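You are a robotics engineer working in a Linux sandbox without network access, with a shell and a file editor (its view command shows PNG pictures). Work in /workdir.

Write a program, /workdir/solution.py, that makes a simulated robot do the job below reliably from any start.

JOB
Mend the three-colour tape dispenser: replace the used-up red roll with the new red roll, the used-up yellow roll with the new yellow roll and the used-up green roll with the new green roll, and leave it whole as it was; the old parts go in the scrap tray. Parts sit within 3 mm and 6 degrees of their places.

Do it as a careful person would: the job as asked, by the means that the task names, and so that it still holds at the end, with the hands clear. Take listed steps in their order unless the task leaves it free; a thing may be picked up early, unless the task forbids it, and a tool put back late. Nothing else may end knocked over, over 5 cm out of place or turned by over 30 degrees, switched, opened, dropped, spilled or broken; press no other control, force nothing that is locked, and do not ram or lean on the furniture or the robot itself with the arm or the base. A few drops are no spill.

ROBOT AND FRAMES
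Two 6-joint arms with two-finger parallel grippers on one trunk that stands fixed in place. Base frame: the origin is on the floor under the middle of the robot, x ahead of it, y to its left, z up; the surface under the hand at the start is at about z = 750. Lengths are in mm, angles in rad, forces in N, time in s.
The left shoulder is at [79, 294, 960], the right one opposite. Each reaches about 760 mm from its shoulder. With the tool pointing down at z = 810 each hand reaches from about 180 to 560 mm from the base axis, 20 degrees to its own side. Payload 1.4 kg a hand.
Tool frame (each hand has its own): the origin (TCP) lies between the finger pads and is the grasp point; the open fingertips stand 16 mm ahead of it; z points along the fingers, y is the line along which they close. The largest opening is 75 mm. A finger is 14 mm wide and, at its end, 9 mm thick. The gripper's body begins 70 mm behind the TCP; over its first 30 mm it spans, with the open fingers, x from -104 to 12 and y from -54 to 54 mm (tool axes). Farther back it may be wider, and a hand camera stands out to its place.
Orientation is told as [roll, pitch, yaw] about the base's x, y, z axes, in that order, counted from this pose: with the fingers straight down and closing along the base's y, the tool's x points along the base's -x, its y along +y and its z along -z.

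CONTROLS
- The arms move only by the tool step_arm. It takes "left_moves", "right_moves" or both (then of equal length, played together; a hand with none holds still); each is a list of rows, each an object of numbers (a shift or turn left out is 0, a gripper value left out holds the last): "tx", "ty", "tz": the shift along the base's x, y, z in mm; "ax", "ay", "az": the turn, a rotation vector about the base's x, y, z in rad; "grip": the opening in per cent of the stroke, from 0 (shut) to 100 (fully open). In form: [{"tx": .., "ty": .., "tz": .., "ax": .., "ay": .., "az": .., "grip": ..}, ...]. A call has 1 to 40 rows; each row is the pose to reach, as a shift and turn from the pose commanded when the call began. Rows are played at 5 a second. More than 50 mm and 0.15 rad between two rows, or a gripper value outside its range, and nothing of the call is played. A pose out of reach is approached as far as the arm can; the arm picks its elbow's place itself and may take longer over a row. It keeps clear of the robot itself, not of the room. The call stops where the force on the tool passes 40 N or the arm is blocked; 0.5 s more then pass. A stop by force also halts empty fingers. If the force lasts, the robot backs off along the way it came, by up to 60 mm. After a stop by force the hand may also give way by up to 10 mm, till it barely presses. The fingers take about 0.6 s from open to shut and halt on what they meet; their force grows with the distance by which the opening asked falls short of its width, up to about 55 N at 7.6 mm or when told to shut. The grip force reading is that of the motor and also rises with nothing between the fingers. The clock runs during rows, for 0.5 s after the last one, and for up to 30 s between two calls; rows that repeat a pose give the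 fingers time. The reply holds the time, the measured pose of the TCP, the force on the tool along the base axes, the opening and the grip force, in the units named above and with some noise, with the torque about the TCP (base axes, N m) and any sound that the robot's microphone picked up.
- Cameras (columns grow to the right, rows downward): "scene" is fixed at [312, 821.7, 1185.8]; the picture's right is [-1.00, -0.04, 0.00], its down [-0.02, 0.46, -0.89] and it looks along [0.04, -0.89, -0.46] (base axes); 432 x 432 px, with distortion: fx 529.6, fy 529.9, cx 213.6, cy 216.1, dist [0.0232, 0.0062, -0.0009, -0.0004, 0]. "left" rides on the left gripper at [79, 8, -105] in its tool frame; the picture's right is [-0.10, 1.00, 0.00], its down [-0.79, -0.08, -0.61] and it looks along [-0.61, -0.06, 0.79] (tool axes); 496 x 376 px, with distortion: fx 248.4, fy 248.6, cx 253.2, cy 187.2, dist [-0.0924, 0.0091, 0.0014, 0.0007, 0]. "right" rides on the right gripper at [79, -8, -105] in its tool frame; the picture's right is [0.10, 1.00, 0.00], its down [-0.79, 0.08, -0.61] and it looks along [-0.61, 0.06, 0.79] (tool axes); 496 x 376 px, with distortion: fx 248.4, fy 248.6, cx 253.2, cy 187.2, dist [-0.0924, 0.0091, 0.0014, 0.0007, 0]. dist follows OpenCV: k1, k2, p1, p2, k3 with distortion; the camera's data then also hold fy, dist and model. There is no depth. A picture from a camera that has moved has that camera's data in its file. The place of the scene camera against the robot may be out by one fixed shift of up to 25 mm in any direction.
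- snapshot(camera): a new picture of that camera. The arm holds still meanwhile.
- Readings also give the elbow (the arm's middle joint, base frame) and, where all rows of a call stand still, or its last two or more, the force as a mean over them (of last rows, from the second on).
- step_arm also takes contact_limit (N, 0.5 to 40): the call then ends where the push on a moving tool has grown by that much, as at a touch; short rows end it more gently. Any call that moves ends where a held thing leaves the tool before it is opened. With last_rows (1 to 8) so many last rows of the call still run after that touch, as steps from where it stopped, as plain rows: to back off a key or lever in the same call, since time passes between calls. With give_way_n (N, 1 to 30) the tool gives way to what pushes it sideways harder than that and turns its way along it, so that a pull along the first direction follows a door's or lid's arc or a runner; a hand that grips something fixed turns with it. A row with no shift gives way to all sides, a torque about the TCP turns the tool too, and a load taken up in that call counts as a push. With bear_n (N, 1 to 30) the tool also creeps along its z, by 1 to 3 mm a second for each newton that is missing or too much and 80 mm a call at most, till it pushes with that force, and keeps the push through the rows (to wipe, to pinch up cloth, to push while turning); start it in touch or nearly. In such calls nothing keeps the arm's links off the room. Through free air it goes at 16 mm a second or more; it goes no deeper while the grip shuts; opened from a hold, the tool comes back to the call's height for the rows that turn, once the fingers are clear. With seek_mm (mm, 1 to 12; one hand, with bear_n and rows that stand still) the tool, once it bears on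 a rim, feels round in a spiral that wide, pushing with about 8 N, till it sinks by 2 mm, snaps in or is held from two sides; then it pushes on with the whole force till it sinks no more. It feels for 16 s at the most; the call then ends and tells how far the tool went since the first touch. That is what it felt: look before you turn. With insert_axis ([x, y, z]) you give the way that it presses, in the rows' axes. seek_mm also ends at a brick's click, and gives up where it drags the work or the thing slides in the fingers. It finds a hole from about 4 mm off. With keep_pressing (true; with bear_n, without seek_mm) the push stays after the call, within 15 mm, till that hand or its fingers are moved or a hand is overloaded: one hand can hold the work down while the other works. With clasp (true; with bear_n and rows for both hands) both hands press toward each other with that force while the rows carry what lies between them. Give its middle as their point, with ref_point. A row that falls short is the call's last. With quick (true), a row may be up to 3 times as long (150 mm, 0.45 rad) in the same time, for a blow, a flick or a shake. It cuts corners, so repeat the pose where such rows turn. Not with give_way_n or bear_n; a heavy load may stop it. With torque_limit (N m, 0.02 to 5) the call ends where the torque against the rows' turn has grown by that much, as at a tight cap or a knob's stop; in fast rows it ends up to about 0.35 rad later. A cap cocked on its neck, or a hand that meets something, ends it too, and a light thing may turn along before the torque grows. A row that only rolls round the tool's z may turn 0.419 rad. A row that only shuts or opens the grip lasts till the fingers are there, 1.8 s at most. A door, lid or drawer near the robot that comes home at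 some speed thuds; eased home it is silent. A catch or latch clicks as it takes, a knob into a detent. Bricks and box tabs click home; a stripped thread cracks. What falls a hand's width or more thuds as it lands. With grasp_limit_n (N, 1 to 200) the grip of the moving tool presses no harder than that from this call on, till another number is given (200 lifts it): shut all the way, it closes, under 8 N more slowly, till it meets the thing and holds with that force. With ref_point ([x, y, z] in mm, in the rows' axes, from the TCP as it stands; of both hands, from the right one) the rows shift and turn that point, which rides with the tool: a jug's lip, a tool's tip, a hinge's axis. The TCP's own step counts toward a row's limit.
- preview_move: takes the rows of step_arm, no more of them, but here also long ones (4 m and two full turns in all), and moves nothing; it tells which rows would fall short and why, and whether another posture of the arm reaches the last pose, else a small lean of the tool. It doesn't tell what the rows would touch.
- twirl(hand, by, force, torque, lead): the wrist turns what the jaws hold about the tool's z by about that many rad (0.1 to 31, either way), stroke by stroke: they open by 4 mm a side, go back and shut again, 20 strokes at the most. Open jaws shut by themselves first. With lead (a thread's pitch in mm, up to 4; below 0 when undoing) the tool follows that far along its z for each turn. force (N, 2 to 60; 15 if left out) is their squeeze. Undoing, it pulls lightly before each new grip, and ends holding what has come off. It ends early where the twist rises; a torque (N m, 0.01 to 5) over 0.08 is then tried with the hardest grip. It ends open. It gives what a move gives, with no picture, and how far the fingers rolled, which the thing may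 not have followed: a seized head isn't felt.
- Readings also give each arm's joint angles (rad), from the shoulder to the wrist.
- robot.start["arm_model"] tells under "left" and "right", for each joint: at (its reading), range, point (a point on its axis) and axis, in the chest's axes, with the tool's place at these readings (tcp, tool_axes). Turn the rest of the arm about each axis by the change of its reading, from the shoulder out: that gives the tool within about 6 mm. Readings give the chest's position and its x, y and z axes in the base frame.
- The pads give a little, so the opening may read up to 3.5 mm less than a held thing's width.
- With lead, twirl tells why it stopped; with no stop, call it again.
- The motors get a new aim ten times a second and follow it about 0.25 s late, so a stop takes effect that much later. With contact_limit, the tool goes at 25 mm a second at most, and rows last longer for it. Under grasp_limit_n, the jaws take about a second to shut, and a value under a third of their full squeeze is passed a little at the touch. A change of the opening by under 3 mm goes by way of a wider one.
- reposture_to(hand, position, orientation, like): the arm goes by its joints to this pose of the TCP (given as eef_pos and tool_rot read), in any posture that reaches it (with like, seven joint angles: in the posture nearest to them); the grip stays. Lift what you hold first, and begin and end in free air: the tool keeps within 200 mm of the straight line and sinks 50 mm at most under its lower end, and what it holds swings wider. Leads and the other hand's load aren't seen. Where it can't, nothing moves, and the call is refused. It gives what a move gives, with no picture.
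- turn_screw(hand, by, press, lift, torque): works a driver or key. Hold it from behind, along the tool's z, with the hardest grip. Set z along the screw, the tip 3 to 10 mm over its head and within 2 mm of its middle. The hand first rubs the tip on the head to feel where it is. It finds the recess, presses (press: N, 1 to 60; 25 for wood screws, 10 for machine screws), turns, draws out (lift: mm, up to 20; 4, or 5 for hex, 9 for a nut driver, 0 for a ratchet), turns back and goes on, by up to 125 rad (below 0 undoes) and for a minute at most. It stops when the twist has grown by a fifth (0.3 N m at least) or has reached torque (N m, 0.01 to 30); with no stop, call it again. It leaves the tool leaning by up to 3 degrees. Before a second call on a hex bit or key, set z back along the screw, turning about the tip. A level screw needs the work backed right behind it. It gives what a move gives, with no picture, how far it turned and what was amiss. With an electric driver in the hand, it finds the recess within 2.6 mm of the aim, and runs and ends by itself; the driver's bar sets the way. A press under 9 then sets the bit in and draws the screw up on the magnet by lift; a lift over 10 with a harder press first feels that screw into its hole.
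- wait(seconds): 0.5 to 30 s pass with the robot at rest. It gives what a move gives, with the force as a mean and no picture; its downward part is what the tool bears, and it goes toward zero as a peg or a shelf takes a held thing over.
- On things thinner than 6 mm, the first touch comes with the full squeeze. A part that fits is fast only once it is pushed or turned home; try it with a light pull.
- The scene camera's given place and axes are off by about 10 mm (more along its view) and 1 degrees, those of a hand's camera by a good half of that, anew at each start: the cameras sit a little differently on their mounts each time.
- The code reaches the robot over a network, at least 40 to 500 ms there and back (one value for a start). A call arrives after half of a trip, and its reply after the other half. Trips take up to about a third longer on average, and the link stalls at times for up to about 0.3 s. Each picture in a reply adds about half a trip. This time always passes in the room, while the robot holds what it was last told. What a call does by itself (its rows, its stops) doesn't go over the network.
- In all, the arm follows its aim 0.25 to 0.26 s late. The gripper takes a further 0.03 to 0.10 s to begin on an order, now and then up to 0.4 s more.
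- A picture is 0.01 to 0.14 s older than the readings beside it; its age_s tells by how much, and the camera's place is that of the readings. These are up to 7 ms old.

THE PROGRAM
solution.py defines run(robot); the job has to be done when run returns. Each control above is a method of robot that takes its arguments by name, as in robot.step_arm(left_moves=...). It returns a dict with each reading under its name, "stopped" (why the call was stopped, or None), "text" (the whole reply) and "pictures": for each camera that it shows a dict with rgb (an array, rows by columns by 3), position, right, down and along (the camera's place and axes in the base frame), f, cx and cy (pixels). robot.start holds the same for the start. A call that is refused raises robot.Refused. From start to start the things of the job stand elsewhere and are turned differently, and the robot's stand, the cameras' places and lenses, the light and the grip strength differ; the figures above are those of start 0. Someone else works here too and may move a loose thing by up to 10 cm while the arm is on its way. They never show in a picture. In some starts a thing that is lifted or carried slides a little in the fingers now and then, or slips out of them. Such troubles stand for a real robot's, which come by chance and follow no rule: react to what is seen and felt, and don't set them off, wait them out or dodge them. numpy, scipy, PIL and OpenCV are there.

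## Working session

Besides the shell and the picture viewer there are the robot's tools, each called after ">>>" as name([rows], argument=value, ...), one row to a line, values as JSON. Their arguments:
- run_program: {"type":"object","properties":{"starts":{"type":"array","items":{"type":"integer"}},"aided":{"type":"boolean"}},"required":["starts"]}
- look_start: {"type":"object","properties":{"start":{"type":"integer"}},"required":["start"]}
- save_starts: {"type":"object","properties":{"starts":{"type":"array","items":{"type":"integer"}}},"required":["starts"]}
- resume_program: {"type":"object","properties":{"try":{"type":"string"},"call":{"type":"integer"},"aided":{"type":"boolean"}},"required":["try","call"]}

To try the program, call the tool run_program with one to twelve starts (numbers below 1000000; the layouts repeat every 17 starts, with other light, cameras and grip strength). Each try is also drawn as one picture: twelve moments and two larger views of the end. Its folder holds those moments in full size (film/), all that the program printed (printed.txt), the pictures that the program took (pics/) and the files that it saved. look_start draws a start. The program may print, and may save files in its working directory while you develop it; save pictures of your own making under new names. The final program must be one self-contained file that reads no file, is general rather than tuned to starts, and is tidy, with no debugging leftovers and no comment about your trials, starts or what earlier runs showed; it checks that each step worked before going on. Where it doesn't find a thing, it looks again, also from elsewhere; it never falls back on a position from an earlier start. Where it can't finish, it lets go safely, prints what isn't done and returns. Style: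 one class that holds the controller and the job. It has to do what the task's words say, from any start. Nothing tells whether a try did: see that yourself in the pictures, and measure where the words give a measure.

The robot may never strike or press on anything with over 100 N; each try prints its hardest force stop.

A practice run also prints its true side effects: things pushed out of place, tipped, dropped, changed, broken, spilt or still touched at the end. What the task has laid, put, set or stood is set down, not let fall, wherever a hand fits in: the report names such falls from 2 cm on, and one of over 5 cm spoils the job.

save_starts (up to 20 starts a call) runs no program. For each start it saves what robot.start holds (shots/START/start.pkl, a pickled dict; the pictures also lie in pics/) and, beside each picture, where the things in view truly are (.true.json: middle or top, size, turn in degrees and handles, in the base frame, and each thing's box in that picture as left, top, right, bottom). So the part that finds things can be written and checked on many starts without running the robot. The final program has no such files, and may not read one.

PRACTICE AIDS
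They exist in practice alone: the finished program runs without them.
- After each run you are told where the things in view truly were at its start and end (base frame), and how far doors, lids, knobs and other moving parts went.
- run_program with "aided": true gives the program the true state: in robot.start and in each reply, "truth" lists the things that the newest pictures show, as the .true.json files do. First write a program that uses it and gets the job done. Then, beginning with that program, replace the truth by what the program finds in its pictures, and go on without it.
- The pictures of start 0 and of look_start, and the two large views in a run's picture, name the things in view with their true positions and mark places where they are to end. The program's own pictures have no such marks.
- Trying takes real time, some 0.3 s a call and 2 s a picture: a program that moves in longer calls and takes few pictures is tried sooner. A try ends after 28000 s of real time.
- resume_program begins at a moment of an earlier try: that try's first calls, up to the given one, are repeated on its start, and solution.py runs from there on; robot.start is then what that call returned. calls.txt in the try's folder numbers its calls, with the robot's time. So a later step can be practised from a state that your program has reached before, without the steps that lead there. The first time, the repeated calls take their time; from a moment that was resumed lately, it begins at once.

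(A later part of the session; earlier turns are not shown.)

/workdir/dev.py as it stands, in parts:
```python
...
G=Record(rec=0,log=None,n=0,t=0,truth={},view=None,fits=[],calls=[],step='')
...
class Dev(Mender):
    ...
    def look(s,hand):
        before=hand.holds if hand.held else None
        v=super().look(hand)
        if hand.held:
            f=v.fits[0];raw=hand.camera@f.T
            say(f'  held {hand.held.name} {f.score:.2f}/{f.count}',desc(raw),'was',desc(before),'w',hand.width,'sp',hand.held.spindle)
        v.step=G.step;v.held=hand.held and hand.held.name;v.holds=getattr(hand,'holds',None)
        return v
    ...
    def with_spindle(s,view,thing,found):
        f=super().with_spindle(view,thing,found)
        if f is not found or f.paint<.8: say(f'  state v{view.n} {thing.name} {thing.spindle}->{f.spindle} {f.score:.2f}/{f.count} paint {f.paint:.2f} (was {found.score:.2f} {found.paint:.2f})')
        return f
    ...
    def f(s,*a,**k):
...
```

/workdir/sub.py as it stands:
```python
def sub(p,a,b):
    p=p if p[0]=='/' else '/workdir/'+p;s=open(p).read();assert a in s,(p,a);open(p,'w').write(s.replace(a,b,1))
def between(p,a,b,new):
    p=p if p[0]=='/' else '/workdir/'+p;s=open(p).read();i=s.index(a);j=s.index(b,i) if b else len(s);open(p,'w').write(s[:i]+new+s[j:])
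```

```bash
cd /workdir && python3 - <<'E'
from sub import *
sub('dev.py','''            f=v.fits[0];raw=hand.camera@f.T
''','''            f=G.state;raw=hand.camera@f.T
''')
sub('dev.py','''        f=super().with_spindle(view,thing,found)
''','''        f=G.state=super().with_spindle(view,thing,found)
''')
E
python3 -c "import dev" && python3 t_plan.py 2>&1 | tail -5
```

```text
12 | 113/  0 r5 e1.9 113/  0 r5  24 e2.6   0 t 52,  0 | 113/  0 r5 e1.8 113/  0 r5  24 e2.0  15 t-52,  0 | -67/  0 r3 e1.9 -67/  0 r7  24 e2.6  15 t  0,  0 5s
13 | 113/  0 r5 e1.2 113/  0 r5  24 e1.9  15 t 52,  0 | 113/  0 r5 e1.2 113/  0 r5  24 e2.5  15 t-52,  0 | 113/ -5 r5 e1.2 -67/  0 r7  24 e2.6  15 t  0,  0 6s
14 | -67/  0 r3 e1.5 -67/  0 r7  24 e2.2  15 t 52,  0 | -67/  0 r3 e1.1 -67/  0 r7  24 e1.9  15 t-52,  0 | -55/  0 r4 e1.1 -67/ 20 r4  24 e1.8  15 t  0,  0 6s
15 | -67/  0 r3 e1.3 -67/  0 r7  24 e1.9  15 t 26,  0 | -67/  5 r3 e1.2 -67/  0 r7  24 e2.4  15 t-52,  0 | -67/ 15 r3 e1.2 -67/ 10 r5  24 e1.8  15 t-26,-26 10s
16 | -67/  0 r3 e1.9 -67/  0 r7  24 e1.6  15 t 52,  0 | -67/  0 r3 e1.9 -67/  0 r7  24 e2.4  15 t-26,-26 | -67/  0 r3 e1.8 -67/  0 r7  24 e2.4  15 t  0, 26 8s
```

>>> run_program(starts=[114,115,116,117,118,119,120,121,122,123,124,125], aided=true)

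```text
start 114: the program ran to its end; ended at 759 s after 411 calls; force stops 0; side effects: none; picture: runs/030_start114/film.png
truly, at the start (base frame, mm): three-colour tape dispenser middle [297.0, 49.0, 778.0], turned -130.0 degrees; ribbed spindle middle [349.0, 76.0, 795.0], turned -135.0 degrees; ribbed spindle middle [314.0, 35.0, 795.0], turned -135.0 degrees; ribbed spindle middle [279.0, -7.0, 795.0], turned -135.0 degrees; red roll middle [232.0, -138.0, 759.0], turned -164.0 degrees; yellow roll middle [416.0, -126.0, 759.0], turned -4.0 degrees; green roll middle [324.0, -271.0, 763.0], turned -122.0 degrees; used-up red roll middle [349.0, 76.0, 795.0], turned 50.0 degrees; used-up yellow roll middle [314.0, 35.0, 795.0], turned 50.0 degrees; used-up green roll middle [279.0, -7.0, 795.0], turned 50.0 degrees; scrap top [415.0, 280.0, 754.0], turned -116.0 degrees; scrap tray middle [415.0, 280.0, 762.0], turned -116.0 degrees; supply tray middle [307.0, -263.0, 756.0], turned -91.0 degrees; tape spindle middle [572.0, -13.0, 787.0], turned 90.0 degrees; empty tape core middle [572.0, -17.0, 787.0], turned 100.0 degrees; tape dispenser middle [562.0, -13.0, 776.0], turned -90.0 degrees
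truly, at the end (base frame, mm): three-colour tape dispenser middle [297.0, 49.0, 778.0], turned -130.0 degrees; ribbed spindle middle [349.0, 75.0, 795.0], turned 139.0 degrees; ribbed spindle middle [314.0, 35.0, 795.0], turned 139.0 degrees; ribbed spindle middle [279.0, -6.0, 795.0], turned 140.0 degrees; red roll middle [349.0, 75.0, 795.0], turned -41.0 degrees; yellow roll middle [314.0, 35.0, 795.0], turned -41.0 degrees; green roll middle [279.0, -6.0, 795.0], turned 140.0 degrees; used-up red roll middle [469.0, 259.0, 771.0], turned -115.0 degrees; used-up yellow roll middle [371.0, 305.0, 771.0], turned -116.0 degrees; used-up green roll middle [425.0, 308.0, 771.0], turned -71.0 degrees; supply tray middle [307.0, -263.0, 756.0], turned -91.0 degrees; scrap tray middle [415.0, 280.0, 762.0], turned -116.0 degrees; stapler arm middle [281.0, -751.0, 791.0], turned to -0.0 degrees (shut 0.0, open 9.0); clear tape roll middle [551.0, -172.0, 756.0], turned -90.0 degrees; stapler middle [280.0, -750.0, 766.0], turned -20.0 degrees; highlighter middle [440.0, -750.0, 759.0], turned -10.0 degrees
truly, parts that move: front right aerial turns from 0 (shut) to -75 (open) degrees: -16.2 at the start, -16.2 to -16.2 on the way, -16.2 at the end; stapler arm turns from 0 (shut) to 9 (open) degrees: -0 at the start, -0 to -0 on the way, -0 at the end; tape end slides from 0 (shut) to 90 (open) mm: 0 at the start, 0 to 0 on the way, 0 at the end; cable flap turns from 0 (shut) to 100 (open) degrees: 27 at the start, 27 to 27 on the way, 27 at the end; pairing button slides from 0 (shut) to 2 (open) mm: -0 at the start, -0 to -0 on the way, -0 at the end; right aerial turns from 0 (shut) to -75 (open) degrees: -5.1 at the start, -5.1 to -5.1 on the way, -5.1 at the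 end; router power button slides from 0 (shut) to 2 (open) mm: -0 at the start, -0 to -0 on the way, -0 at the end

start 115: the program ran to its end; ended at 780 s after 425 calls; force stops 0; side effects: none; picture: runs/030_start115/film.png
truly, at the start (base frame, mm): three-colour tape dispenser middle [375.0, -9.0, 778.0], turned -128.0 degrees; ribbed spindle middle [426.0, 19.0, 795.0], turned -132.0 degrees; ribbed spindle middle [393.0, -23.0, 795.0], turned -132.0 degrees; ribbed spindle middle [360.0, -66.0, 795.0], turned -132.0 degrees; red roll middle [476.0, -284.0, 763.0], turned -52.0 degrees; yellow roll middle [340.0, -404.0, 759.0], turned 141.0 degrees; green roll middle [263.0, -193.0, 759.0], turned 84.0 degrees; used-up red roll middle [426.0, 19.0, 795.0], turned 53.0 degrees; used-up yellow roll middle [393.0, -23.0, 795.0], turned 53.0 degrees; used-up green roll middle [360.0, -66.0, 795.0], turned 53.0 degrees; scrap top [388.0, 237.0, 754.0], turned -85.0 degrees; supply tray middle [395.0, -290.0, 756.0], turned -90.0 degrees; scrap tray middle [388.0, 237.0, 762.0], turned -85.0 degrees; tape end middle [577.0, -221.0, 756.0], slid to 0.0 (shut 0.0, open 90.0); clear tape roll middle [601.0, -222.0, 756.0], turned -90.0 degrees; empty tape core middle [622.0, -67.0, 787.0], turned 100.0 degrees
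truly, at the end (base frame, mm): three-colour tape dispenser middle [375.0, -9.0, 778.0], turned -128.0 degrees; ribbed spindle middle [426.0, 19.0, 795.0], turned 142.0 degrees; ribbed spindle middle [393.0, -23.0, 795.0], turned 143.0 degrees; ribbed spindle middle [360.0, -65.0, 795.0], turned 143.0 degrees; red roll middle [426.0, 19.0, 795.0], turned 142.0 degrees; yellow roll middle [393.0, -23.0, 795.0], turned -37.0 degrees; green roll middle [360.0, -65.0, 795.0], turned 142.0 degrees; used-up red roll middle [439.0, 238.0, 771.0], turned 95.0 degrees; used-up yellow roll middle [364.0, 232.0, 771.0], turned 94.0 degrees; used-up green roll middle [413.0, 262.0, 771.0], turned 50.0 degrees; scrap top [388.0, 237.0, 754.0], turned -85.0 degrees; supply tray middle [395.0, -290.0, 756.0], turned -90.0 degrees; scrap tray middle [388.0, 237.0, 762.0], turned -85.0 degrees; tape end middle [577.0, -221.0, 756.0], slid to 0.0 (shut 0.0, open 90.0); clear tape roll middle [601.0, -222.0, 756.0], turned -90.0 degrees; stapler arm middle [331.0, -801.0, 791.0], turned to -0.0 degrees (shut 0.0, open 9.0)
truly, parts that move: tape end slides from 0 (shut) to 90 (open) mm: 0 at the start, 0 to 0 on the way, 0 at the end; front right aerial turns from 0 (shut) to -75 (open) degrees: -16.2 at the start, -16.2 to -16.2 on the way, -16.2 at the end; right aerial turns from 0 (shut) to -75 (open) degrees: -5.1 at the start, -5.1 to -5.1 on the way, -5.1 at the end; stapler arm turns from 0 (shut) to 9 (open) degrees: -0 at the start, -0 to -0 on the way, -0 at the end; pairing button slides from 0 (shut) to 2 (open) mm: -0 at the start, -0 to -0 on the way, -0 at the end

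start 116: the program ran to its end; ended at 904 s after 476 calls; force stops 0; side effects: none; picture: runs/030_start116/film.png
truly, at the start (base frame, mm): three-colour tape dispenser middle [462.0, -36.0, 778.0], turned -58.0 degrees; ribbed spindle middle [453.0, 22.0, 795.0], turned -62.0 degrees; ribbed spindle middle [482.0, -24.0, 795.0], turned -62.0 degrees; ribbed spindle middle [510.0, -70.0, 795.0], turned -62.0 degrees; red roll middle [418.0, -298.0, 763.0], turned -85.0 degrees; yellow roll middle [486.0, -375.0, 759.0], turned 50.0 degrees; green roll middle [505.0, -274.0, 763.0], turned 25.0 degrees; used-up red roll middle [453.0, 22.0, 795.0], turned 123.0 degrees; used-up yellow roll middle [482.0, -24.0, 795.0], turned 123.0 degrees; used-up green roll middle [510.0, -70.0, 795.0], turned 123.0 degrees; scrap top [411.0, 190.0, 754.0], turned -98.0 degrees; scrap tray middle [411.0, 190.0, 762.0], turned -98.0 degrees; supply tray middle [418.0, -297.0, 756.0], turned -85.0 degrees; clear tape roll middle [651.0, -222.0, 756.0], turned -90.0 degrees; empty tape core middle [672.0, -67.0, 787.0], turned 100.0 degrees; tape spindle middle [672.0, -63.0, 787.0], turned 90.0 degrees
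truly, at the end (base frame, mm): three-colour tape dispenser middle [462.0, -36.0, 778.0], turned -58.0 degrees; ribbed spindle middle [453.0, 23.0, 795.0], turned -148.0 degrees; ribbed spindle middle [481.0, -23.0, 795.0], turned -148.0 degrees; ribbed spindle middle [510.0, -69.0, 795.0], turned -147.0 degrees; red roll middle [453.0, 23.0, 795.0], turned -148.0 degrees; yellow roll middle [481.0, -23.0, 795.0], turned 32.0 degrees; green roll middle [510.0, -69.0, 795.0], turned -147.0 degrees; used-up yellow roll middle [358.0, 195.0, 771.0], turned 82.0 degrees; used-up green roll middle [408.0, 194.0, 771.0], turned -98.0 degrees; supply tray middle [429.0, -298.0, 756.0], turned -86.0 degrees; scrap tray middle [411.0, 190.0, 762.0], turned -98.0 degrees; front right aerial middle [720.0, 303.0, 820.0], turned to -16.2 degrees (shut 0.0, open -75.0); clear tape roll middle [651.0, -222.0, 756.0], turned -90.0 degrees
truly, parts that move: front right aerial turns from 0 (shut) to -75 (open) degrees: -16.2 at the start, -16.2 to -16.2 on the way, -16.2 at the end; tape end slides from 0 (shut) to 90 (open) mm: 0 at the start, 0 to 0 on the way, 0 at the end; stapler arm turns from 0 (shut) to 9 (open) degrees: -0 at the start, -0 to -0 on the way, -0 at the end; router power button slides from 0 (shut) to 2 (open) mm: -0 at the start, -0 to -0 on the way, -0 at the end
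the right hand does not get hold of the new yellow roll
the right arm stopped: stopped in row 6 (right hand): the held thing left the tool; the commanded pose is now the measured one
the fingers do not fit round the collar of the spindle of the green roll

start 117: the program ran to its end; ended at 740 s after 439 calls; force stops 0; side effects: none; picture: runs/030_start117/film.png
truly, at the start (base frame, mm): three-colour tape dispenser middle [338.0, -117.0, 778.0], turned -108.0 degrees; ribbed spindle middle [377.0, -73.0, 795.0], turned -113.0 degrees; ribbed spindle middle [360.0, -124.0, 795.0], turned -113.0 degrees; ribbed spindle middle [343.0, -176.0, 795.0], turned -113.0 degrees; red roll middle [450.0, -461.0, 759.0], turned -106.0 degrees; yellow roll middle [380.0, -316.0, 763.0], turned -169.0 degrees; green roll middle [504.0, -245.0, 759.0], turned 160.0 degrees; used-up red roll middle [377.0, -73.0, 795.0], turned 72.0 degrees; used-up yellow roll middle [360.0, -124.0, 795.0], turned 72.0 degrees; used-up green roll middle [343.0, -176.0, 795.0], turned 72.0 degrees; scrap top [413.0, 132.0, 754.0], turned -58.0 degrees; supply tray middle [395.0, -340.0, 756.0], turned -90.0 degrees; scrap tray middle [413.0, 132.0, 762.0], turned -58.0 degrees; clear tape roll middle [601.0, -272.0, 756.0], turned -90.0 degrees; empty tape core middle [622.0, -117.0, 787.0], turned 100.0 degrees; tape spindle middle [622.0, -113.0, 787.0], turned 90.0 degrees
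truly, at the end (base frame, mm): three-colour tape dispenser middle [339.0, -117.0, 778.0], turned -108.0 degrees; ribbed spindle middle [378.0, -73.0, 795.0], turned 163.0 degrees; ribbed spindle middle [361.0, -124.0, 795.0], turned 161.0 degrees; ribbed spindle middle [343.0, -175.0, 795.0], turned -18.0 degrees; red roll middle [378.0, -73.0, 795.0], turned 162.0 degrees; yellow roll middle [361.0, -124.0, 795.0], turned 161.0 degrees; green roll middle [343.0, -175.0, 795.0], turned 162.0 degrees; used-up red roll middle [423.0, 166.0, 771.0], turned 78.0 degrees; used-up yellow roll middle [411.0, 95.0, 771.0], turned 78.0 degrees; used-up green roll middle [480.0, 143.0, 771.0], turned -103.0 degrees; scrap top [415.0, 134.0, 754.0], turned -57.0 degrees; supply tray middle [395.0, -340.0, 756.0], turned -90.0 degrees; scrap tray middle [415.0, 134.0, 762.0], turned -57.0 degrees; tape end middle [577.0, -271.0, 756.0], slid to 0.0 (shut 0.0, open 90.0); clear tape roll middle [601.0, -272.0, 756.0], turned -90.0 degrees; front right aerial middle [670.0, 253.0, 820.0], turned to -16.2 degrees (shut 0.0, open -75.0)
truly, parts that move: front right aerial turns from 0 (shut) to -75 (open) degrees: -16.2 at the start, -16.2 to -16.2 on the way, -16.2 at the end; tape end slides from 0 (shut) to 90 (open) mm: 0 at the start, 0 to 0 on the way, 0 at the end; right aerial turns from 0 (shut) to -75 (open) degrees: -5.1 at the start, -5.1 to -5.1 on the way, -5.1 at the end
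the left hand does not get hold of the used-up green roll

start 118: the program ran to its end; ended at 814 s after 429 calls; force stops 0; side effects: none; picture: runs/030_start118/film.png
truly, at the start (base frame, mm): three-colour tape dispenser middle [325.0, 48.0, 778.0], turned -105.0 degrees; ribbed spindle middle [361.0, 94.0, 795.0], turned -109.0 degrees; ribbed spindle middle [348.0, 42.0, 795.0], turned -109.0 degrees; ribbed spindle middle [334.0, -11.0, 795.0], turned -109.0 degrees; red roll middle [485.0, -92.0, 759.0], turned -120.0 degrees; yellow roll middle [363.0, -362.0, 759.0], turned -138.0 degrees; green roll middle [315.0, -126.0, 759.0], turned -80.0 degrees; used-up red roll middle [361.0, 94.0, 795.0], turned 76.0 degrees; used-up yellow roll middle [348.0, 42.0, 795.0], turned 76.0 degrees; used-up green roll middle [334.0, -11.0, 795.0], turned 76.0 degrees; scrap top [300.0, 262.0, 754.0], turned -86.0 degrees; scrap tray middle [300.0, 262.0, 762.0], turned -86.0 degrees; supply tray middle [345.0, -240.0, 756.0], turned -90.0 degrees; tape spindle middle [572.0, -13.0, 787.0], turned 90.0 degrees; empty tape core middle [572.0, -16.0, 787.0], turned 100.0 degrees; tape dispenser middle [562.0, -13.0, 776.0], turned -90.0 degrees
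truly, at the end (base frame, mm): three-colour tape dispenser middle [325.0, 48.0, 778.0], turned -105.0 degrees; ribbed spindle middle [362.0, 94.0, 795.0], turned 166.0 degrees; ribbed spindle middle [348.0, 42.0, 795.0], turned 165.0 degrees; ribbed spindle middle [334.0, -10.0, 795.0], turned 165.0 degrees; red roll middle [362.0, 94.0, 795.0], turned 166.0 degrees; yellow roll middle [348.0, 42.0, 795.0], turned -15.0 degrees; green roll middle [334.0, -10.0, 795.0], turned 165.0 degrees; used-up red roll middle [355.0, 263.0, 771.0], turned 94.0 degrees; used-up yellow roll middle [279.0, 234.0, 771.0], turned -176.0 degrees; used-up green roll middle [274.0, 286.0, 771.0], turned -176.0 degrees; scrap top [300.0, 262.0, 754.0], turned -86.0 degrees; scrap tray middle [300.0, 262.0, 762.0], turned -86.0 degrees; supply tray middle [345.0, -240.0, 756.0], turned -90.0 degrees; front right aerial middle [620.0, 353.0, 820.0], turned to -16.2 degrees (shut 0.0, open -75.0); network plug middle [626.0, 429.0, 779.0], turned -99.0 degrees; stapler arm middle [281.0, -750.0, 791.0], turned to -0.0 degrees (shut 0.0, open 9.0)
truly, parts that move: front right aerial turns from 0 (shut) to -75 (open) degrees: -16.2 at the start, -16.2 to -16.2 on the way, -16.2 at the end; stapler arm turns from 0 (shut) to 9 (open) degrees: -0 at the start, -0 to -0 on the way, -0 at the end; tape end slides from 0 (shut) to 90 (open) mm: 0 at the start, 0 to 0 on the way, 0 at the end; router power button slides from 0 (shut) to 2 (open) mm: -0 at the start, -0 to -0 on the way, -0 at the end

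start 119: the program ran to its end; ended at 707 s after 394 calls; force stops 0; side effects: none; picture: runs/030_start119/film.png
truly, at the start (base frame, mm): three-colour tape dispenser middle [370.0, 90.0, 778.0], turned -143.0 degrees; ribbed spindle middle [427.0, 104.0, 795.0], turned -147.0 degrees; ribbed spindle middle [384.0, 72.0, 795.0], turned -147.0 degrees; ribbed spindle middle [341.0, 39.0, 795.0], turned -147.0 degrees; red roll middle [572.0, -43.0, 759.0], turned -55.0 degrees; yellow roll middle [265.0, -298.0, 759.0], turned 68.0 degrees; green roll middle [370.0, -93.0, 759.0], turned 177.0 degrees; used-up red roll middle [427.0, 104.0, 795.0], turned 38.0 degrees; used-up yellow roll middle [384.0, 72.0, 795.0], turned 38.0 degrees; used-up green roll middle [341.0, 39.0, 795.0], turned 38.0 degrees; scrap top [471.0, 338.0, 754.0], turned -86.0 degrees; scrap tray middle [471.0, 338.0, 762.0], turned -86.0 degrees; supply tray middle [471.0, -228.0, 756.0], turned -95.0 degrees; tape spindle middle [622.0, 37.0, 787.0], turned 90.0 degrees; empty tape core middle [622.0, 33.0, 787.0], turned 100.0 degrees; tape dispenser middle [612.0, 37.0, 776.0], turned -90.0 degrees
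truly, at the end (base frame, mm): three-colour tape dispenser middle [370.0, 90.0, 778.0], turned -143.0 degrees; ribbed spindle middle [427.0, 104.0, 795.0], turned 127.0 degrees; ribbed spindle middle [383.0, 72.0, 795.0], turned 127.0 degrees; ribbed spindle middle [341.0, 40.0, 795.0], turned 126.0 degrees; red roll middle [427.0, 104.0, 795.0], turned -53.0 degrees; yellow roll middle [383.0, 72.0, 795.0], turned -53.0 degrees; green roll middle [341.0, 40.0, 795.0], turned -54.0 degrees; used-up red roll middle [522.0, 337.0, 771.0], turned 94.0 degrees; used-up yellow roll middle [420.0, 333.0, 771.0], turned 94.0 degrees; used-up green roll middle [473.0, 333.0, 771.0], turned 94.0 degrees; scrap top [471.0, 338.0, 754.0], turned -86.0 degrees; scrap tray middle [471.0, 338.0, 762.0], turned -86.0 degrees; supply tray middle [471.0, -228.0, 756.0], turned -95.0 degrees; stapler arm middle [331.0, -701.0, 791.0], turned to -0.0 degrees (shut 0.0, open 9.0); stapler middle [330.0, -700.0, 766.0], turned -20.0 degrees; front right aerial middle [670.0, 403.0, 820.0], turned to -16.2 degrees (shut 0.0, open -75.0)
truly, parts that move: front right aerial turns from 0 (shut) to -75 (open) degrees: -16.2 at the start, -16.2 to -16.2 on the way, -16.2 at the end; stapler arm turns from 0 (shut) to 9 (open) degrees: -0 at the start, -0 to -0 on the way, -0 at the end; tape end slides from 0 (shut) to 90 (open) mm: 0 at the start, 0 to 0 on the way, 0 at the end; right aerial turns from 0 (shut) to -75 (open) degrees: -5.1 at the start, -5.1 to -5.1 on the way, -5.1 at the end

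start 120: the program ran to its end; ended at 911 s after 461 calls; force stops 0; side effects: none; picture: runs/030_start120/film.png
truly, at the start (base frame, mm): three-colour tape dispenser middle [326.0, -95.0, 778.0], turned -81.0 degrees; ribbed spindle middle [341.0, -38.0, 795.0], turned -86.0 degrees; ribbed spindle middle [349.0, -92.0, 795.0], turned -86.0 degrees; ribbed spindle middle [357.0, -145.0, 795.0], turned -86.0 degrees; red roll middle [493.0, -200.0, 759.0], turned 99.0 degrees; yellow roll middle [347.0, -333.0, 763.0], turned -116.0 degrees; green roll middle [370.0, -428.0, 759.0], turned -16.0 degrees; used-up red roll middle [341.0, -38.0, 795.0], turned 99.0 degrees; used-up yellow roll middle [349.0, -92.0, 795.0], turned 99.0 degrees; used-up green roll middle [357.0, -145.0, 795.0], turned 99.0 degrees; scrap top [422.0, 154.0, 754.0], turned -120.0 degrees; scrap tray middle [422.0, 154.0, 762.0], turned -120.0 degrees; supply tray middle [349.0, -346.0, 756.0], turned -90.0 degrees; clear tape roll middle [551.0, -272.0, 756.0], turned -90.0 degrees; empty tape core middle [572.0, -117.0, 787.0], turned 100.0 degrees; tape spindle middle [572.0, -113.0, 787.0], turned 90.0 degrees
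truly, at the end (base frame, mm): three-colour tape dispenser middle [326.0, -95.0, 778.0], turned -81.0 degrees; ribbed spindle middle [341.0, -37.0, 795.0], turned 9.0 degrees; ribbed spindle middle [349.0, -91.0, 795.0], turned 9.0 degrees; ribbed spindle middle [357.0, -144.0, 795.0], turned 10.0 degrees; red roll middle [341.0, -37.0, 795.0], turned -171.0 degrees; yellow roll middle [349.0, -91.0, 795.0], turned 9.0 degrees; green roll middle [357.0, -144.0, 795.0], turned -170.0 degrees; used-up red roll middle [468.0, 133.0, 771.0], turned -120.0 degrees; used-up yellow roll middle [379.0, 185.0, 771.0], turned -120.0 degrees; used-up green roll middle [410.0, 135.0, 771.0], turned -120.0 degrees; scrap top [422.0, 154.0, 754.0], turned -120.0 degrees; supply tray middle [349.0, -346.0, 756.0], turned -90.0 degrees; scrap tray middle [422.0, 154.0, 762.0], turned -120.0 degrees; tape end middle [527.0, -271.0, 756.0], slid to 0.0 (shut 0.0, open 90.0); clear tape roll middle [551.0, -272.0, 756.0], turned -90.0 degrees; empty tape core middle [572.0, -117.0, 787.0], turned 100.0 degrees
truly, parts that move: front right aerial turns from 0 (shut) to -75 (open) degrees: -16.2 at the start, -16.2 to -16.2 on the way, -16.2 at the end; front left aerial turns from 0 (shut) to 75 (open) degrees: 63.7 at the start, 63.7 to 63.7 on the way, 63.7 at the end; tape end slides from 0 (shut) to 90 (open) mm: 0 at the start, 0 to 0 on the way, 0 at the end; right aerial turns from 0 (shut) to -75 (open) degrees: -5.1 at the start, -5.1 to -5.1 on the way, -5.1 at the end; pairing button slides from 0 (shut) to 2 (open) mm: -0 at the start, -0 to -0 on the way, -0 at the end; router power button slides from 0 (shut) to 2 (open) mm: -0 at the start, -0 to -0 on the way, -0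 at the end; wi-fi button slides from 0 (shut) to 2 (open) mm: -0 at the start, -0 to -0 on the way, -0 at the end
the right arm stopped: stopped in row 6 (right hand): the held thing left the tool; the commanded pose is now the measured one

start 121: the program ran to its end; ended at 751 s after 414 calls; force stops 0; side effects: none; picture: runs/030_start121/film.png
truly, at the start (base frame, mm): three-colour tape dispenser middle [349.0, 109.0, 778.0], turned -35.0 degrees; ribbed spindle middle [318.0, 159.0, 795.0], turned -40.0 degrees; ribbed spindle middle [362.0, 128.0, 795.0], turned -40.0 degrees; ribbed spindle middle [406.0, 96.0, 795.0], turned -40.0 degrees; red roll middle [395.0, -140.0, 763.0], turned -90.0 degrees; yellow roll middle [318.0, -145.0, 763.0], turned 103.0 degrees; green roll middle [354.0, -259.0, 759.0], turned 147.0 degrees; used-up red roll middle [318.0, 159.0, 795.0], turned 146.0 degrees; used-up yellow roll middle [362.0, 128.0, 795.0], turned 146.0 degrees; used-up green roll middle [406.0, 96.0, 795.0], turned 146.0 degrees; scrap top [486.0, 330.0, 754.0], turned -102.0 degrees; supply tray middle [395.0, -140.0, 756.0], turned -90.0 degrees; scrap tray middle [486.0, 330.0, 762.0], turned -102.0 degrees; tape spindle middle [622.0, 87.0, 787.0], turned 90.0 degrees; empty tape core middle [622.0, 83.0, 787.0], turned 100.0 degrees; tape dispenser middle [612.0, 87.0, 776.0], turned -90.0 degrees
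truly, at the end (base frame, mm): three-colour tape dispenser middle [349.0, 109.0, 778.0], turned -35.0 degrees; ribbed spindle middle [318.0, 159.0, 795.0], turned -125.0 degrees; ribbed spindle middle [362.0, 128.0, 795.0], turned -125.0 degrees; ribbed spindle middle [406.0, 97.0, 795.0], turned -124.0 degrees; red roll middle [318.0, 159.0, 795.0], turned -125.0 degrees; yellow roll middle [362.0, 128.0, 795.0], turned 55.0 degrees; green roll middle [406.0, 97.0, 795.0], turned 56.0 degrees; used-up red roll middle [535.0, 326.0, 771.0], turned -101.0 degrees; used-up yellow roll middle [435.0, 347.0, 771.0], turned -102.0 degrees; used-up green roll middle [487.0, 327.0, 771.0], turned 79.0 degrees; scrap top [486.0, 330.0, 754.0], turned -102.0 degrees; scrap tray middle [486.0, 330.0, 762.0], turned -102.0 degrees; stapler arm middle [331.0, -651.0, 791.0], turned to -0.0 degrees (shut 0.0, open 9.0); stapler middle [330.0, -650.0, 766.0], turned -20.0 degrees; supply tray middle [395.0, -140.0, 756.0], turned -90.0 degrees; highlighter middle [490.0, -650.0, 759.0], turned -10.0 degrees
truly, parts that move: front right aerial turns from 0 (shut) to -75 (open) degrees: -16.2 at the start, -16.2 to -16.2 on the way, -16.2 at the end; stapler arm turns from 0 (shut) to 9 (open) degrees: -0 at the start, -0 to -0 on the way, -0 at the end; tape end slides from 0 (shut) to 90 (open) mm: 0 at the start, 0 to 0 on the way, 0 at the end; right aerial turns from 0 (shut) to -75 (open) degrees: -5.1 at the start, -5.1 to -5.1 on the way, -5.1 at the end

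start 122: the program ran to its end; ended at 699 s after 416 calls; force stops 0; side effects: none; picture: runs/030_start122/film.png
truly, at the start (base frame, mm): three-colour tape dispenser middle [313.0, 83.0, 778.0], turned -93.0 degrees; ribbed spindle middle [339.0, 136.0, 795.0], turned -97.0 degrees; ribbed spindle middle [336.0, 82.0, 795.0], turned -97.0 degrees; ribbed spindle middle [334.0, 28.0, 795.0], turned -97.0 degrees; red roll middle [336.0, -65.0, 759.0], turned -174.0 degrees; yellow roll middle [541.0, 126.0, 759.0], turned 168.0 degrees; green roll middle [465.0, -294.0, 759.0], turned -32.0 degrees; used-up red roll middle [339.0, 136.0, 795.0], turned 88.0 degrees; used-up yellow roll middle [336.0, 82.0, 795.0], turned 88.0 degrees; used-up green roll middle [334.0, 28.0, 795.0], turned 88.0 degrees; scrap top [401.0, 344.0, 754.0], turned -95.0 degrees; supply tray middle [395.0, -190.0, 756.0], turned -90.0 degrees; scrap tray middle [401.0, 344.0, 762.0], turned -95.0 degrees; tape spindle middle [622.0, 37.0, 787.0], turned 90.0 degrees; empty tape core middle [622.0, 33.0, 787.0], turned 100.0 degrees; tape dispenser middle [612.0, 37.0, 776.0], turned -90.0 degrees
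truly, at the end (base frame, mm): three-colour tape dispenser middle [313.0, 83.0, 778.0], turned -93.0 degrees; ribbed spindle middle [339.0, 135.0, 795.0], turned 178.0 degrees; ribbed spindle middle [337.0, 82.0, 795.0], turned 177.0 degrees; ribbed spindle middle [334.0, 28.0, 795.0], turned 178.0 degrees; red roll middle [339.0, 135.0, 795.0], turned -2.0 degrees; yellow roll middle [337.0, 82.0, 795.0], turned -3.0 degrees; green roll middle [334.0, 28.0, 795.0], turned 178.0 degrees; used-up red roll middle [454.0, 345.0, 771.0], turned -96.0 degrees; used-up yellow roll middle [355.0, 353.0, 771.0], turned -96.0 degrees; used-up green roll middle [406.0, 350.0, 771.0], turned -96.0 degrees; scrap top [401.0, 344.0, 754.0], turned -95.0 degrees; scrap tray middle [401.0, 344.0, 762.0], turned -95.0 degrees; supply tray middle [395.0, -190.0, 756.0], turned -90.0 degrees; stapler arm middle [331.0, -701.0, 791.0], turned to -0.0 degrees (shut 0.0, open 9.0); stapler middle [330.0, -700.0, 766.0], turned -20.0 degrees; front right aerial middle [670.0, 403.0, 820.0], turned to -16.2 degrees (shut 0.0, open -75.0)
truly, parts that move: front right aerial turns from 0 (shut) to -75 (open) degrees: -16.2 at the start, -16.2 to -16.2 on the way, -16.2 at the end; stapler arm turns from 0 (shut) to 9 (open) degrees: -0 at the start, -0 to -0 on the way, -0 at the end; tape end slides from 0 (shut) to 90 (open) mm: 0 at the start, 0 to 0 on the way, 0 at the end; right aerial turns from 0 (shut) to -75 (open) degrees: -5.1 at the start, -5.1 to -5.1 on the way, -5.1 at the end; router power button slides from 0 (shut) to 2 (open) mm: -0 at the start, -0 to -0 on the way, -0 at the end

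start 123: the program ran to its end; ended at 880 s after 488 calls; force stops 0; side effects: none; picture: runs/030_start123/film.png
truly, at the start (base frame, mm): three-colour tape dispenser middle [434.0, 32.0, 778.0], turned -82.0 degrees; ribbed spindle middle [450.0, 88.0, 795.0], turned -87.0 degrees; ribbed spindle middle [457.0, 35.0, 795.0], turned -87.0 degrees; ribbed spindle middle [464.0, -19.0, 795.0], turned -87.0 degrees; red roll middle [499.0, -121.0, 759.0], turned -4.0 degrees; yellow roll middle [331.0, -157.0, 759.0], turned -103.0 degrees; green roll middle [377.0, -328.0, 759.0], turned -12.0 degrees; used-up red roll middle [450.0, 88.0, 795.0], turned 98.0 degrees; used-up yellow roll middle [457.0, 35.0, 795.0], turned 98.0 degrees; used-up green roll middle [464.0, -19.0, 795.0], turned 98.0 degrees; scrap top [367.0, 261.0, 754.0], turned -108.0 degrees; scrap tray middle [367.0, 261.0, 762.0], turned -108.0 degrees; supply tray middle [395.0, -240.0, 756.0], turned -90.0 degrees; clear tape roll middle [601.0, -172.0, 756.0], turned -90.0 degrees; empty tape core middle [622.0, -16.0, 787.0], turned 100.0 degrees; tape spindle middle [622.0, -13.0, 787.0], turned 90.0 degrees
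truly, at the end (base frame, mm): three-colour tape dispenser middle [434.0, 32.0, 778.0], turned -83.0 degrees; ribbed spindle middle [450.0, 89.0, 795.0], turned -172.0 degrees; ribbed spindle middle [457.0, 35.0, 795.0], turned -172.0 degrees; ribbed spindle middle [464.0, -18.0, 795.0], turned 8.0 degrees; red roll middle [450.0, 89.0, 795.0], turned -172.0 degrees; yellow roll middle [457.0, 35.0, 795.0], turned 8.0 degrees; green roll middle [464.0, -18.0, 795.0], turned -172.0 degrees; used-up red roll middle [415.0, 242.0, 771.0], turned 72.0 degrees; used-up yellow roll middle [342.0, 274.0, 771.0], turned -108.0 degrees; used-up green roll middle [362.0, 235.0, 771.0], turned 26.0 degrees; scrap tray middle [367.0, 261.0, 762.0], turned -108.0 degrees; supply tray middle [395.0, -240.0, 756.0], turned -90.0 degrees; stapler arm middle [331.0, -750.0, 791.0], turned to -0.0 degrees (shut 0.0, open 9.0); front right aerial middle [670.0, 353.0, 820.0], turned to -16.2 degrees (shut 0.0, open -75.0); stapler middle [330.0, -750.0, 766.0], turned -20.0 degrees; network plug middle [676.0, 429.0, 779.0], turned -99.0 degrees
truly, parts that move: front right aerial turns from 0 (shut) to -75 (open) degrees: -16.2 at the start, -16.2 to -16.2 on the way, -16.2 at the end; stapler arm turns from 0 (shut) to 9 (open) degrees: -0 at the start, -0 to -0 on the way, -0 at the end; tape end slides from 0 (shut) to 90 (open) mm: 0 at the start, 0 to 0 on the way, 0 at the end
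the right hand did not get where it should
the right hand did not get where it should
the right hand did not get where it should
the right hand did not get where it should
the right hand did not get where it should
the right hand did not get where it should
the right hand did not get where it should
the right hand did not get where it should

start 124: the program ran to its end; ended at 804 s after 397 calls; force stops 0; side effects: none; picture: runs/030_start124/film.png
truly, at the start (base frame, mm): three-colour tape dispenser middle [371.0, 147.0, 778.0], turned -145.0 degrees; ribbed spindle middle [429.0, 159.0, 795.0], turned -150.0 degrees; ribbed spindle middle [384.0, 128.0, 795.0], turned -150.0 degrees; ribbed spindle middle [340.0, 98.0, 795.0], turned -150.0 degrees; red roll middle [308.0, -262.0, 759.0], turned 74.0 degrees; yellow roll middle [492.0, -243.0, 759.0], turned -88.0 degrees; green roll middle [360.0, -116.0, 763.0], turned -103.0 degrees; used-up red roll middle [429.0, 159.0, 795.0], turned 35.0 degrees; used-up yellow roll middle [384.0, 128.0, 795.0], turned 35.0 degrees; used-up green roll middle [340.0, 98.0, 795.0], turned 35.0 degrees; scrap top [356.0, 364.0, 754.0], turned -102.0 degrees; supply tray middle [407.0, -135.0, 756.0], turned -88.0 degrees; scrap tray middle [356.0, 364.0, 762.0], turned -102.0 degrees; clear tape roll middle [601.0, -72.0, 756.0], turned -90.0 degrees; empty tape core middle [622.0, 83.0, 787.0], turned 100.0 degrees; tape spindle middle [622.0, 87.0, 787.0], turned 90.0 degrees
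truly, at the end (base frame, mm): three-colour tape dispenser middle [371.0, 147.0, 778.0], turned -145.0 degrees; ribbed spindle middle [428.0, 158.0, 795.0], turned 125.0 degrees; ribbed spindle middle [384.0, 129.0, 795.0], turned 125.0 degrees; ribbed spindle middle [340.0, 98.0, 795.0], turned 124.0 degrees; red roll middle [428.0, 158.0, 795.0], turned 125.0 degrees; yellow roll middle [384.0, 129.0, 795.0], turned 125.0 degrees; green roll middle [340.0, 98.0, 795.0], turned -56.0 degrees; used-up red roll middle [407.0, 358.0, 771.0], turned -102.0 degrees; used-up yellow roll middle [340.0, 398.0, 771.0], turned -57.0 degrees; used-up green roll middle [328.0, 343.0, 771.0], turned 167.0 degrees; scrap top [356.0, 364.0, 754.0], turned -102.0 degrees; scrap tray middle [356.0, 364.0, 762.0], turned -102.0 degrees; stapler arm middle [331.0, -651.0, 791.0], turned to -0.0 degrees (shut 0.0, open 9.0); stapler middle [330.0, -650.0, 766.0], turned -20.0 degrees; supply tray middle [407.0, -135.0, 756.0], turned -88.0 degrees; highlighter middle [490.0, -650.0, 759.0], turned -10.0 degrees
truly, parts that move: front right aerial turns from 0 (shut) to -75 (open) degrees: -16.2 at the start, -16.2 to -16.2 on the way, -16.2 at the end; tape end slides from 0 (shut) to 90 (open) mm: 0 at the start, 0 to 0 on the way, 0 at the end; stapler arm turns from 0 (shut) to 9 (open) degrees: -0 at the start, -0 to -0 on the way, -0 at the end

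start 125: the program ran to its end; ended at 788 s after 429 calls; force stops 0; side effects: none; picture: runs/030_start125/film.png
truly, at the start (base frame, mm): three-colour tape dispenser middle [322.0, -61.0, 778.0], turned -74.0 degrees; ribbed spindle middle [329.0, -2.0, 795.0], turned -78.0 degrees; ribbed spindle middle [344.0, -54.0, 795.0], turned -78.0 degrees; ribbed spindle middle [359.0, -106.0, 795.0], turned -78.0 degrees; red roll middle [186.0, -455.0, 759.0], turned 172.0 degrees; yellow roll middle [328.0, -231.0, 759.0], turned -40.0 degrees; green roll middle [429.0, -230.0, 759.0], turned 2.0 degrees; used-up red roll middle [329.0, -2.0, 795.0], turned 107.0 degrees; used-up yellow roll middle [344.0, -54.0, 795.0], turned 107.0 degrees; used-up green roll middle [359.0, -106.0, 795.0], turned 107.0 degrees; scrap top [355.0, 173.0, 754.0], turned -81.0 degrees; scrap tray middle [355.0, 173.0, 762.0], turned -81.0 degrees; supply tray middle [295.0, -340.0, 756.0], turned -90.0 degrees; clear tape roll middle [501.0, -272.0, 756.0], turned -90.0 degrees; empty tape core middle [522.0, -117.0, 787.0], turned 100.0 degrees; tape dispenser middle [512.0, -113.0, 776.0], turned -90.0 degrees
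truly, at the end (base frame, mm): three-colour tape dispenser middle [322.0, -61.0, 778.0], turned -74.0 degrees; ribbed spindle middle [329.0, -2.0, 795.0], turned -163.0 degrees; ribbed spindle middle [344.0, -54.0, 795.0], turned -164.0 degrees; ribbed spindle middle [359.0, -107.0, 795.0], turned -164.0 degrees; red roll middle [329.0, -2.0, 795.0], turned -163.0 degrees; yellow roll middle [344.0, -54.0, 795.0], turned -164.0 degrees; green roll middle [359.0, -107.0, 795.0], turned -164.0 degrees; used-up red roll middle [405.0, 178.0, 771.0], turned 99.0 degrees; used-up yellow roll middle [337.0, 140.0, 771.0], turned 55.0 degrees; used-up green roll middle [328.0, 195.0, 771.0], turned -170.0 degrees; scrap top [355.0, 173.0, 754.0], turned -81.0 degrees; supply tray middle [295.0, -340.0, 756.0], turned -90.0 degrees; scrap tray middle [355.0, 173.0, 762.0], turned -81.0 degrees; clear tape roll middle [501.0, -272.0, 756.0], turned -90.0 degrees; empty tape core middle [522.0, -117.0, 787.0], turned 100.0 degrees; tape spindle middle [522.0, -113.0, 787.0], turned 90.0 degrees
truly, parts that move: front right aerial turns from 0 (shut) to -75 (open) degrees: -16.2 at the start, -16.2 to -16.2 on the way, -16.2 at the end; tape end slides from 0 (shut) to 90 (open) mm: 0 at the start, 0 to 0 on the way, 0 at the end; right aerial turns from 0 (shut) to -75 (open) degrees: -5.1 at the start, -5.1 to -5.1 on the way, -5.1 at the end; pairing button slides from 0 (shut) to 2 (open) mm: -0 at the start, -0 to -0 on the way, -0 at the end; router power button slides from 0 (shut) to 2 (open) mm: -0 at the start, -0 to -0 on the way, -0 at the end
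```

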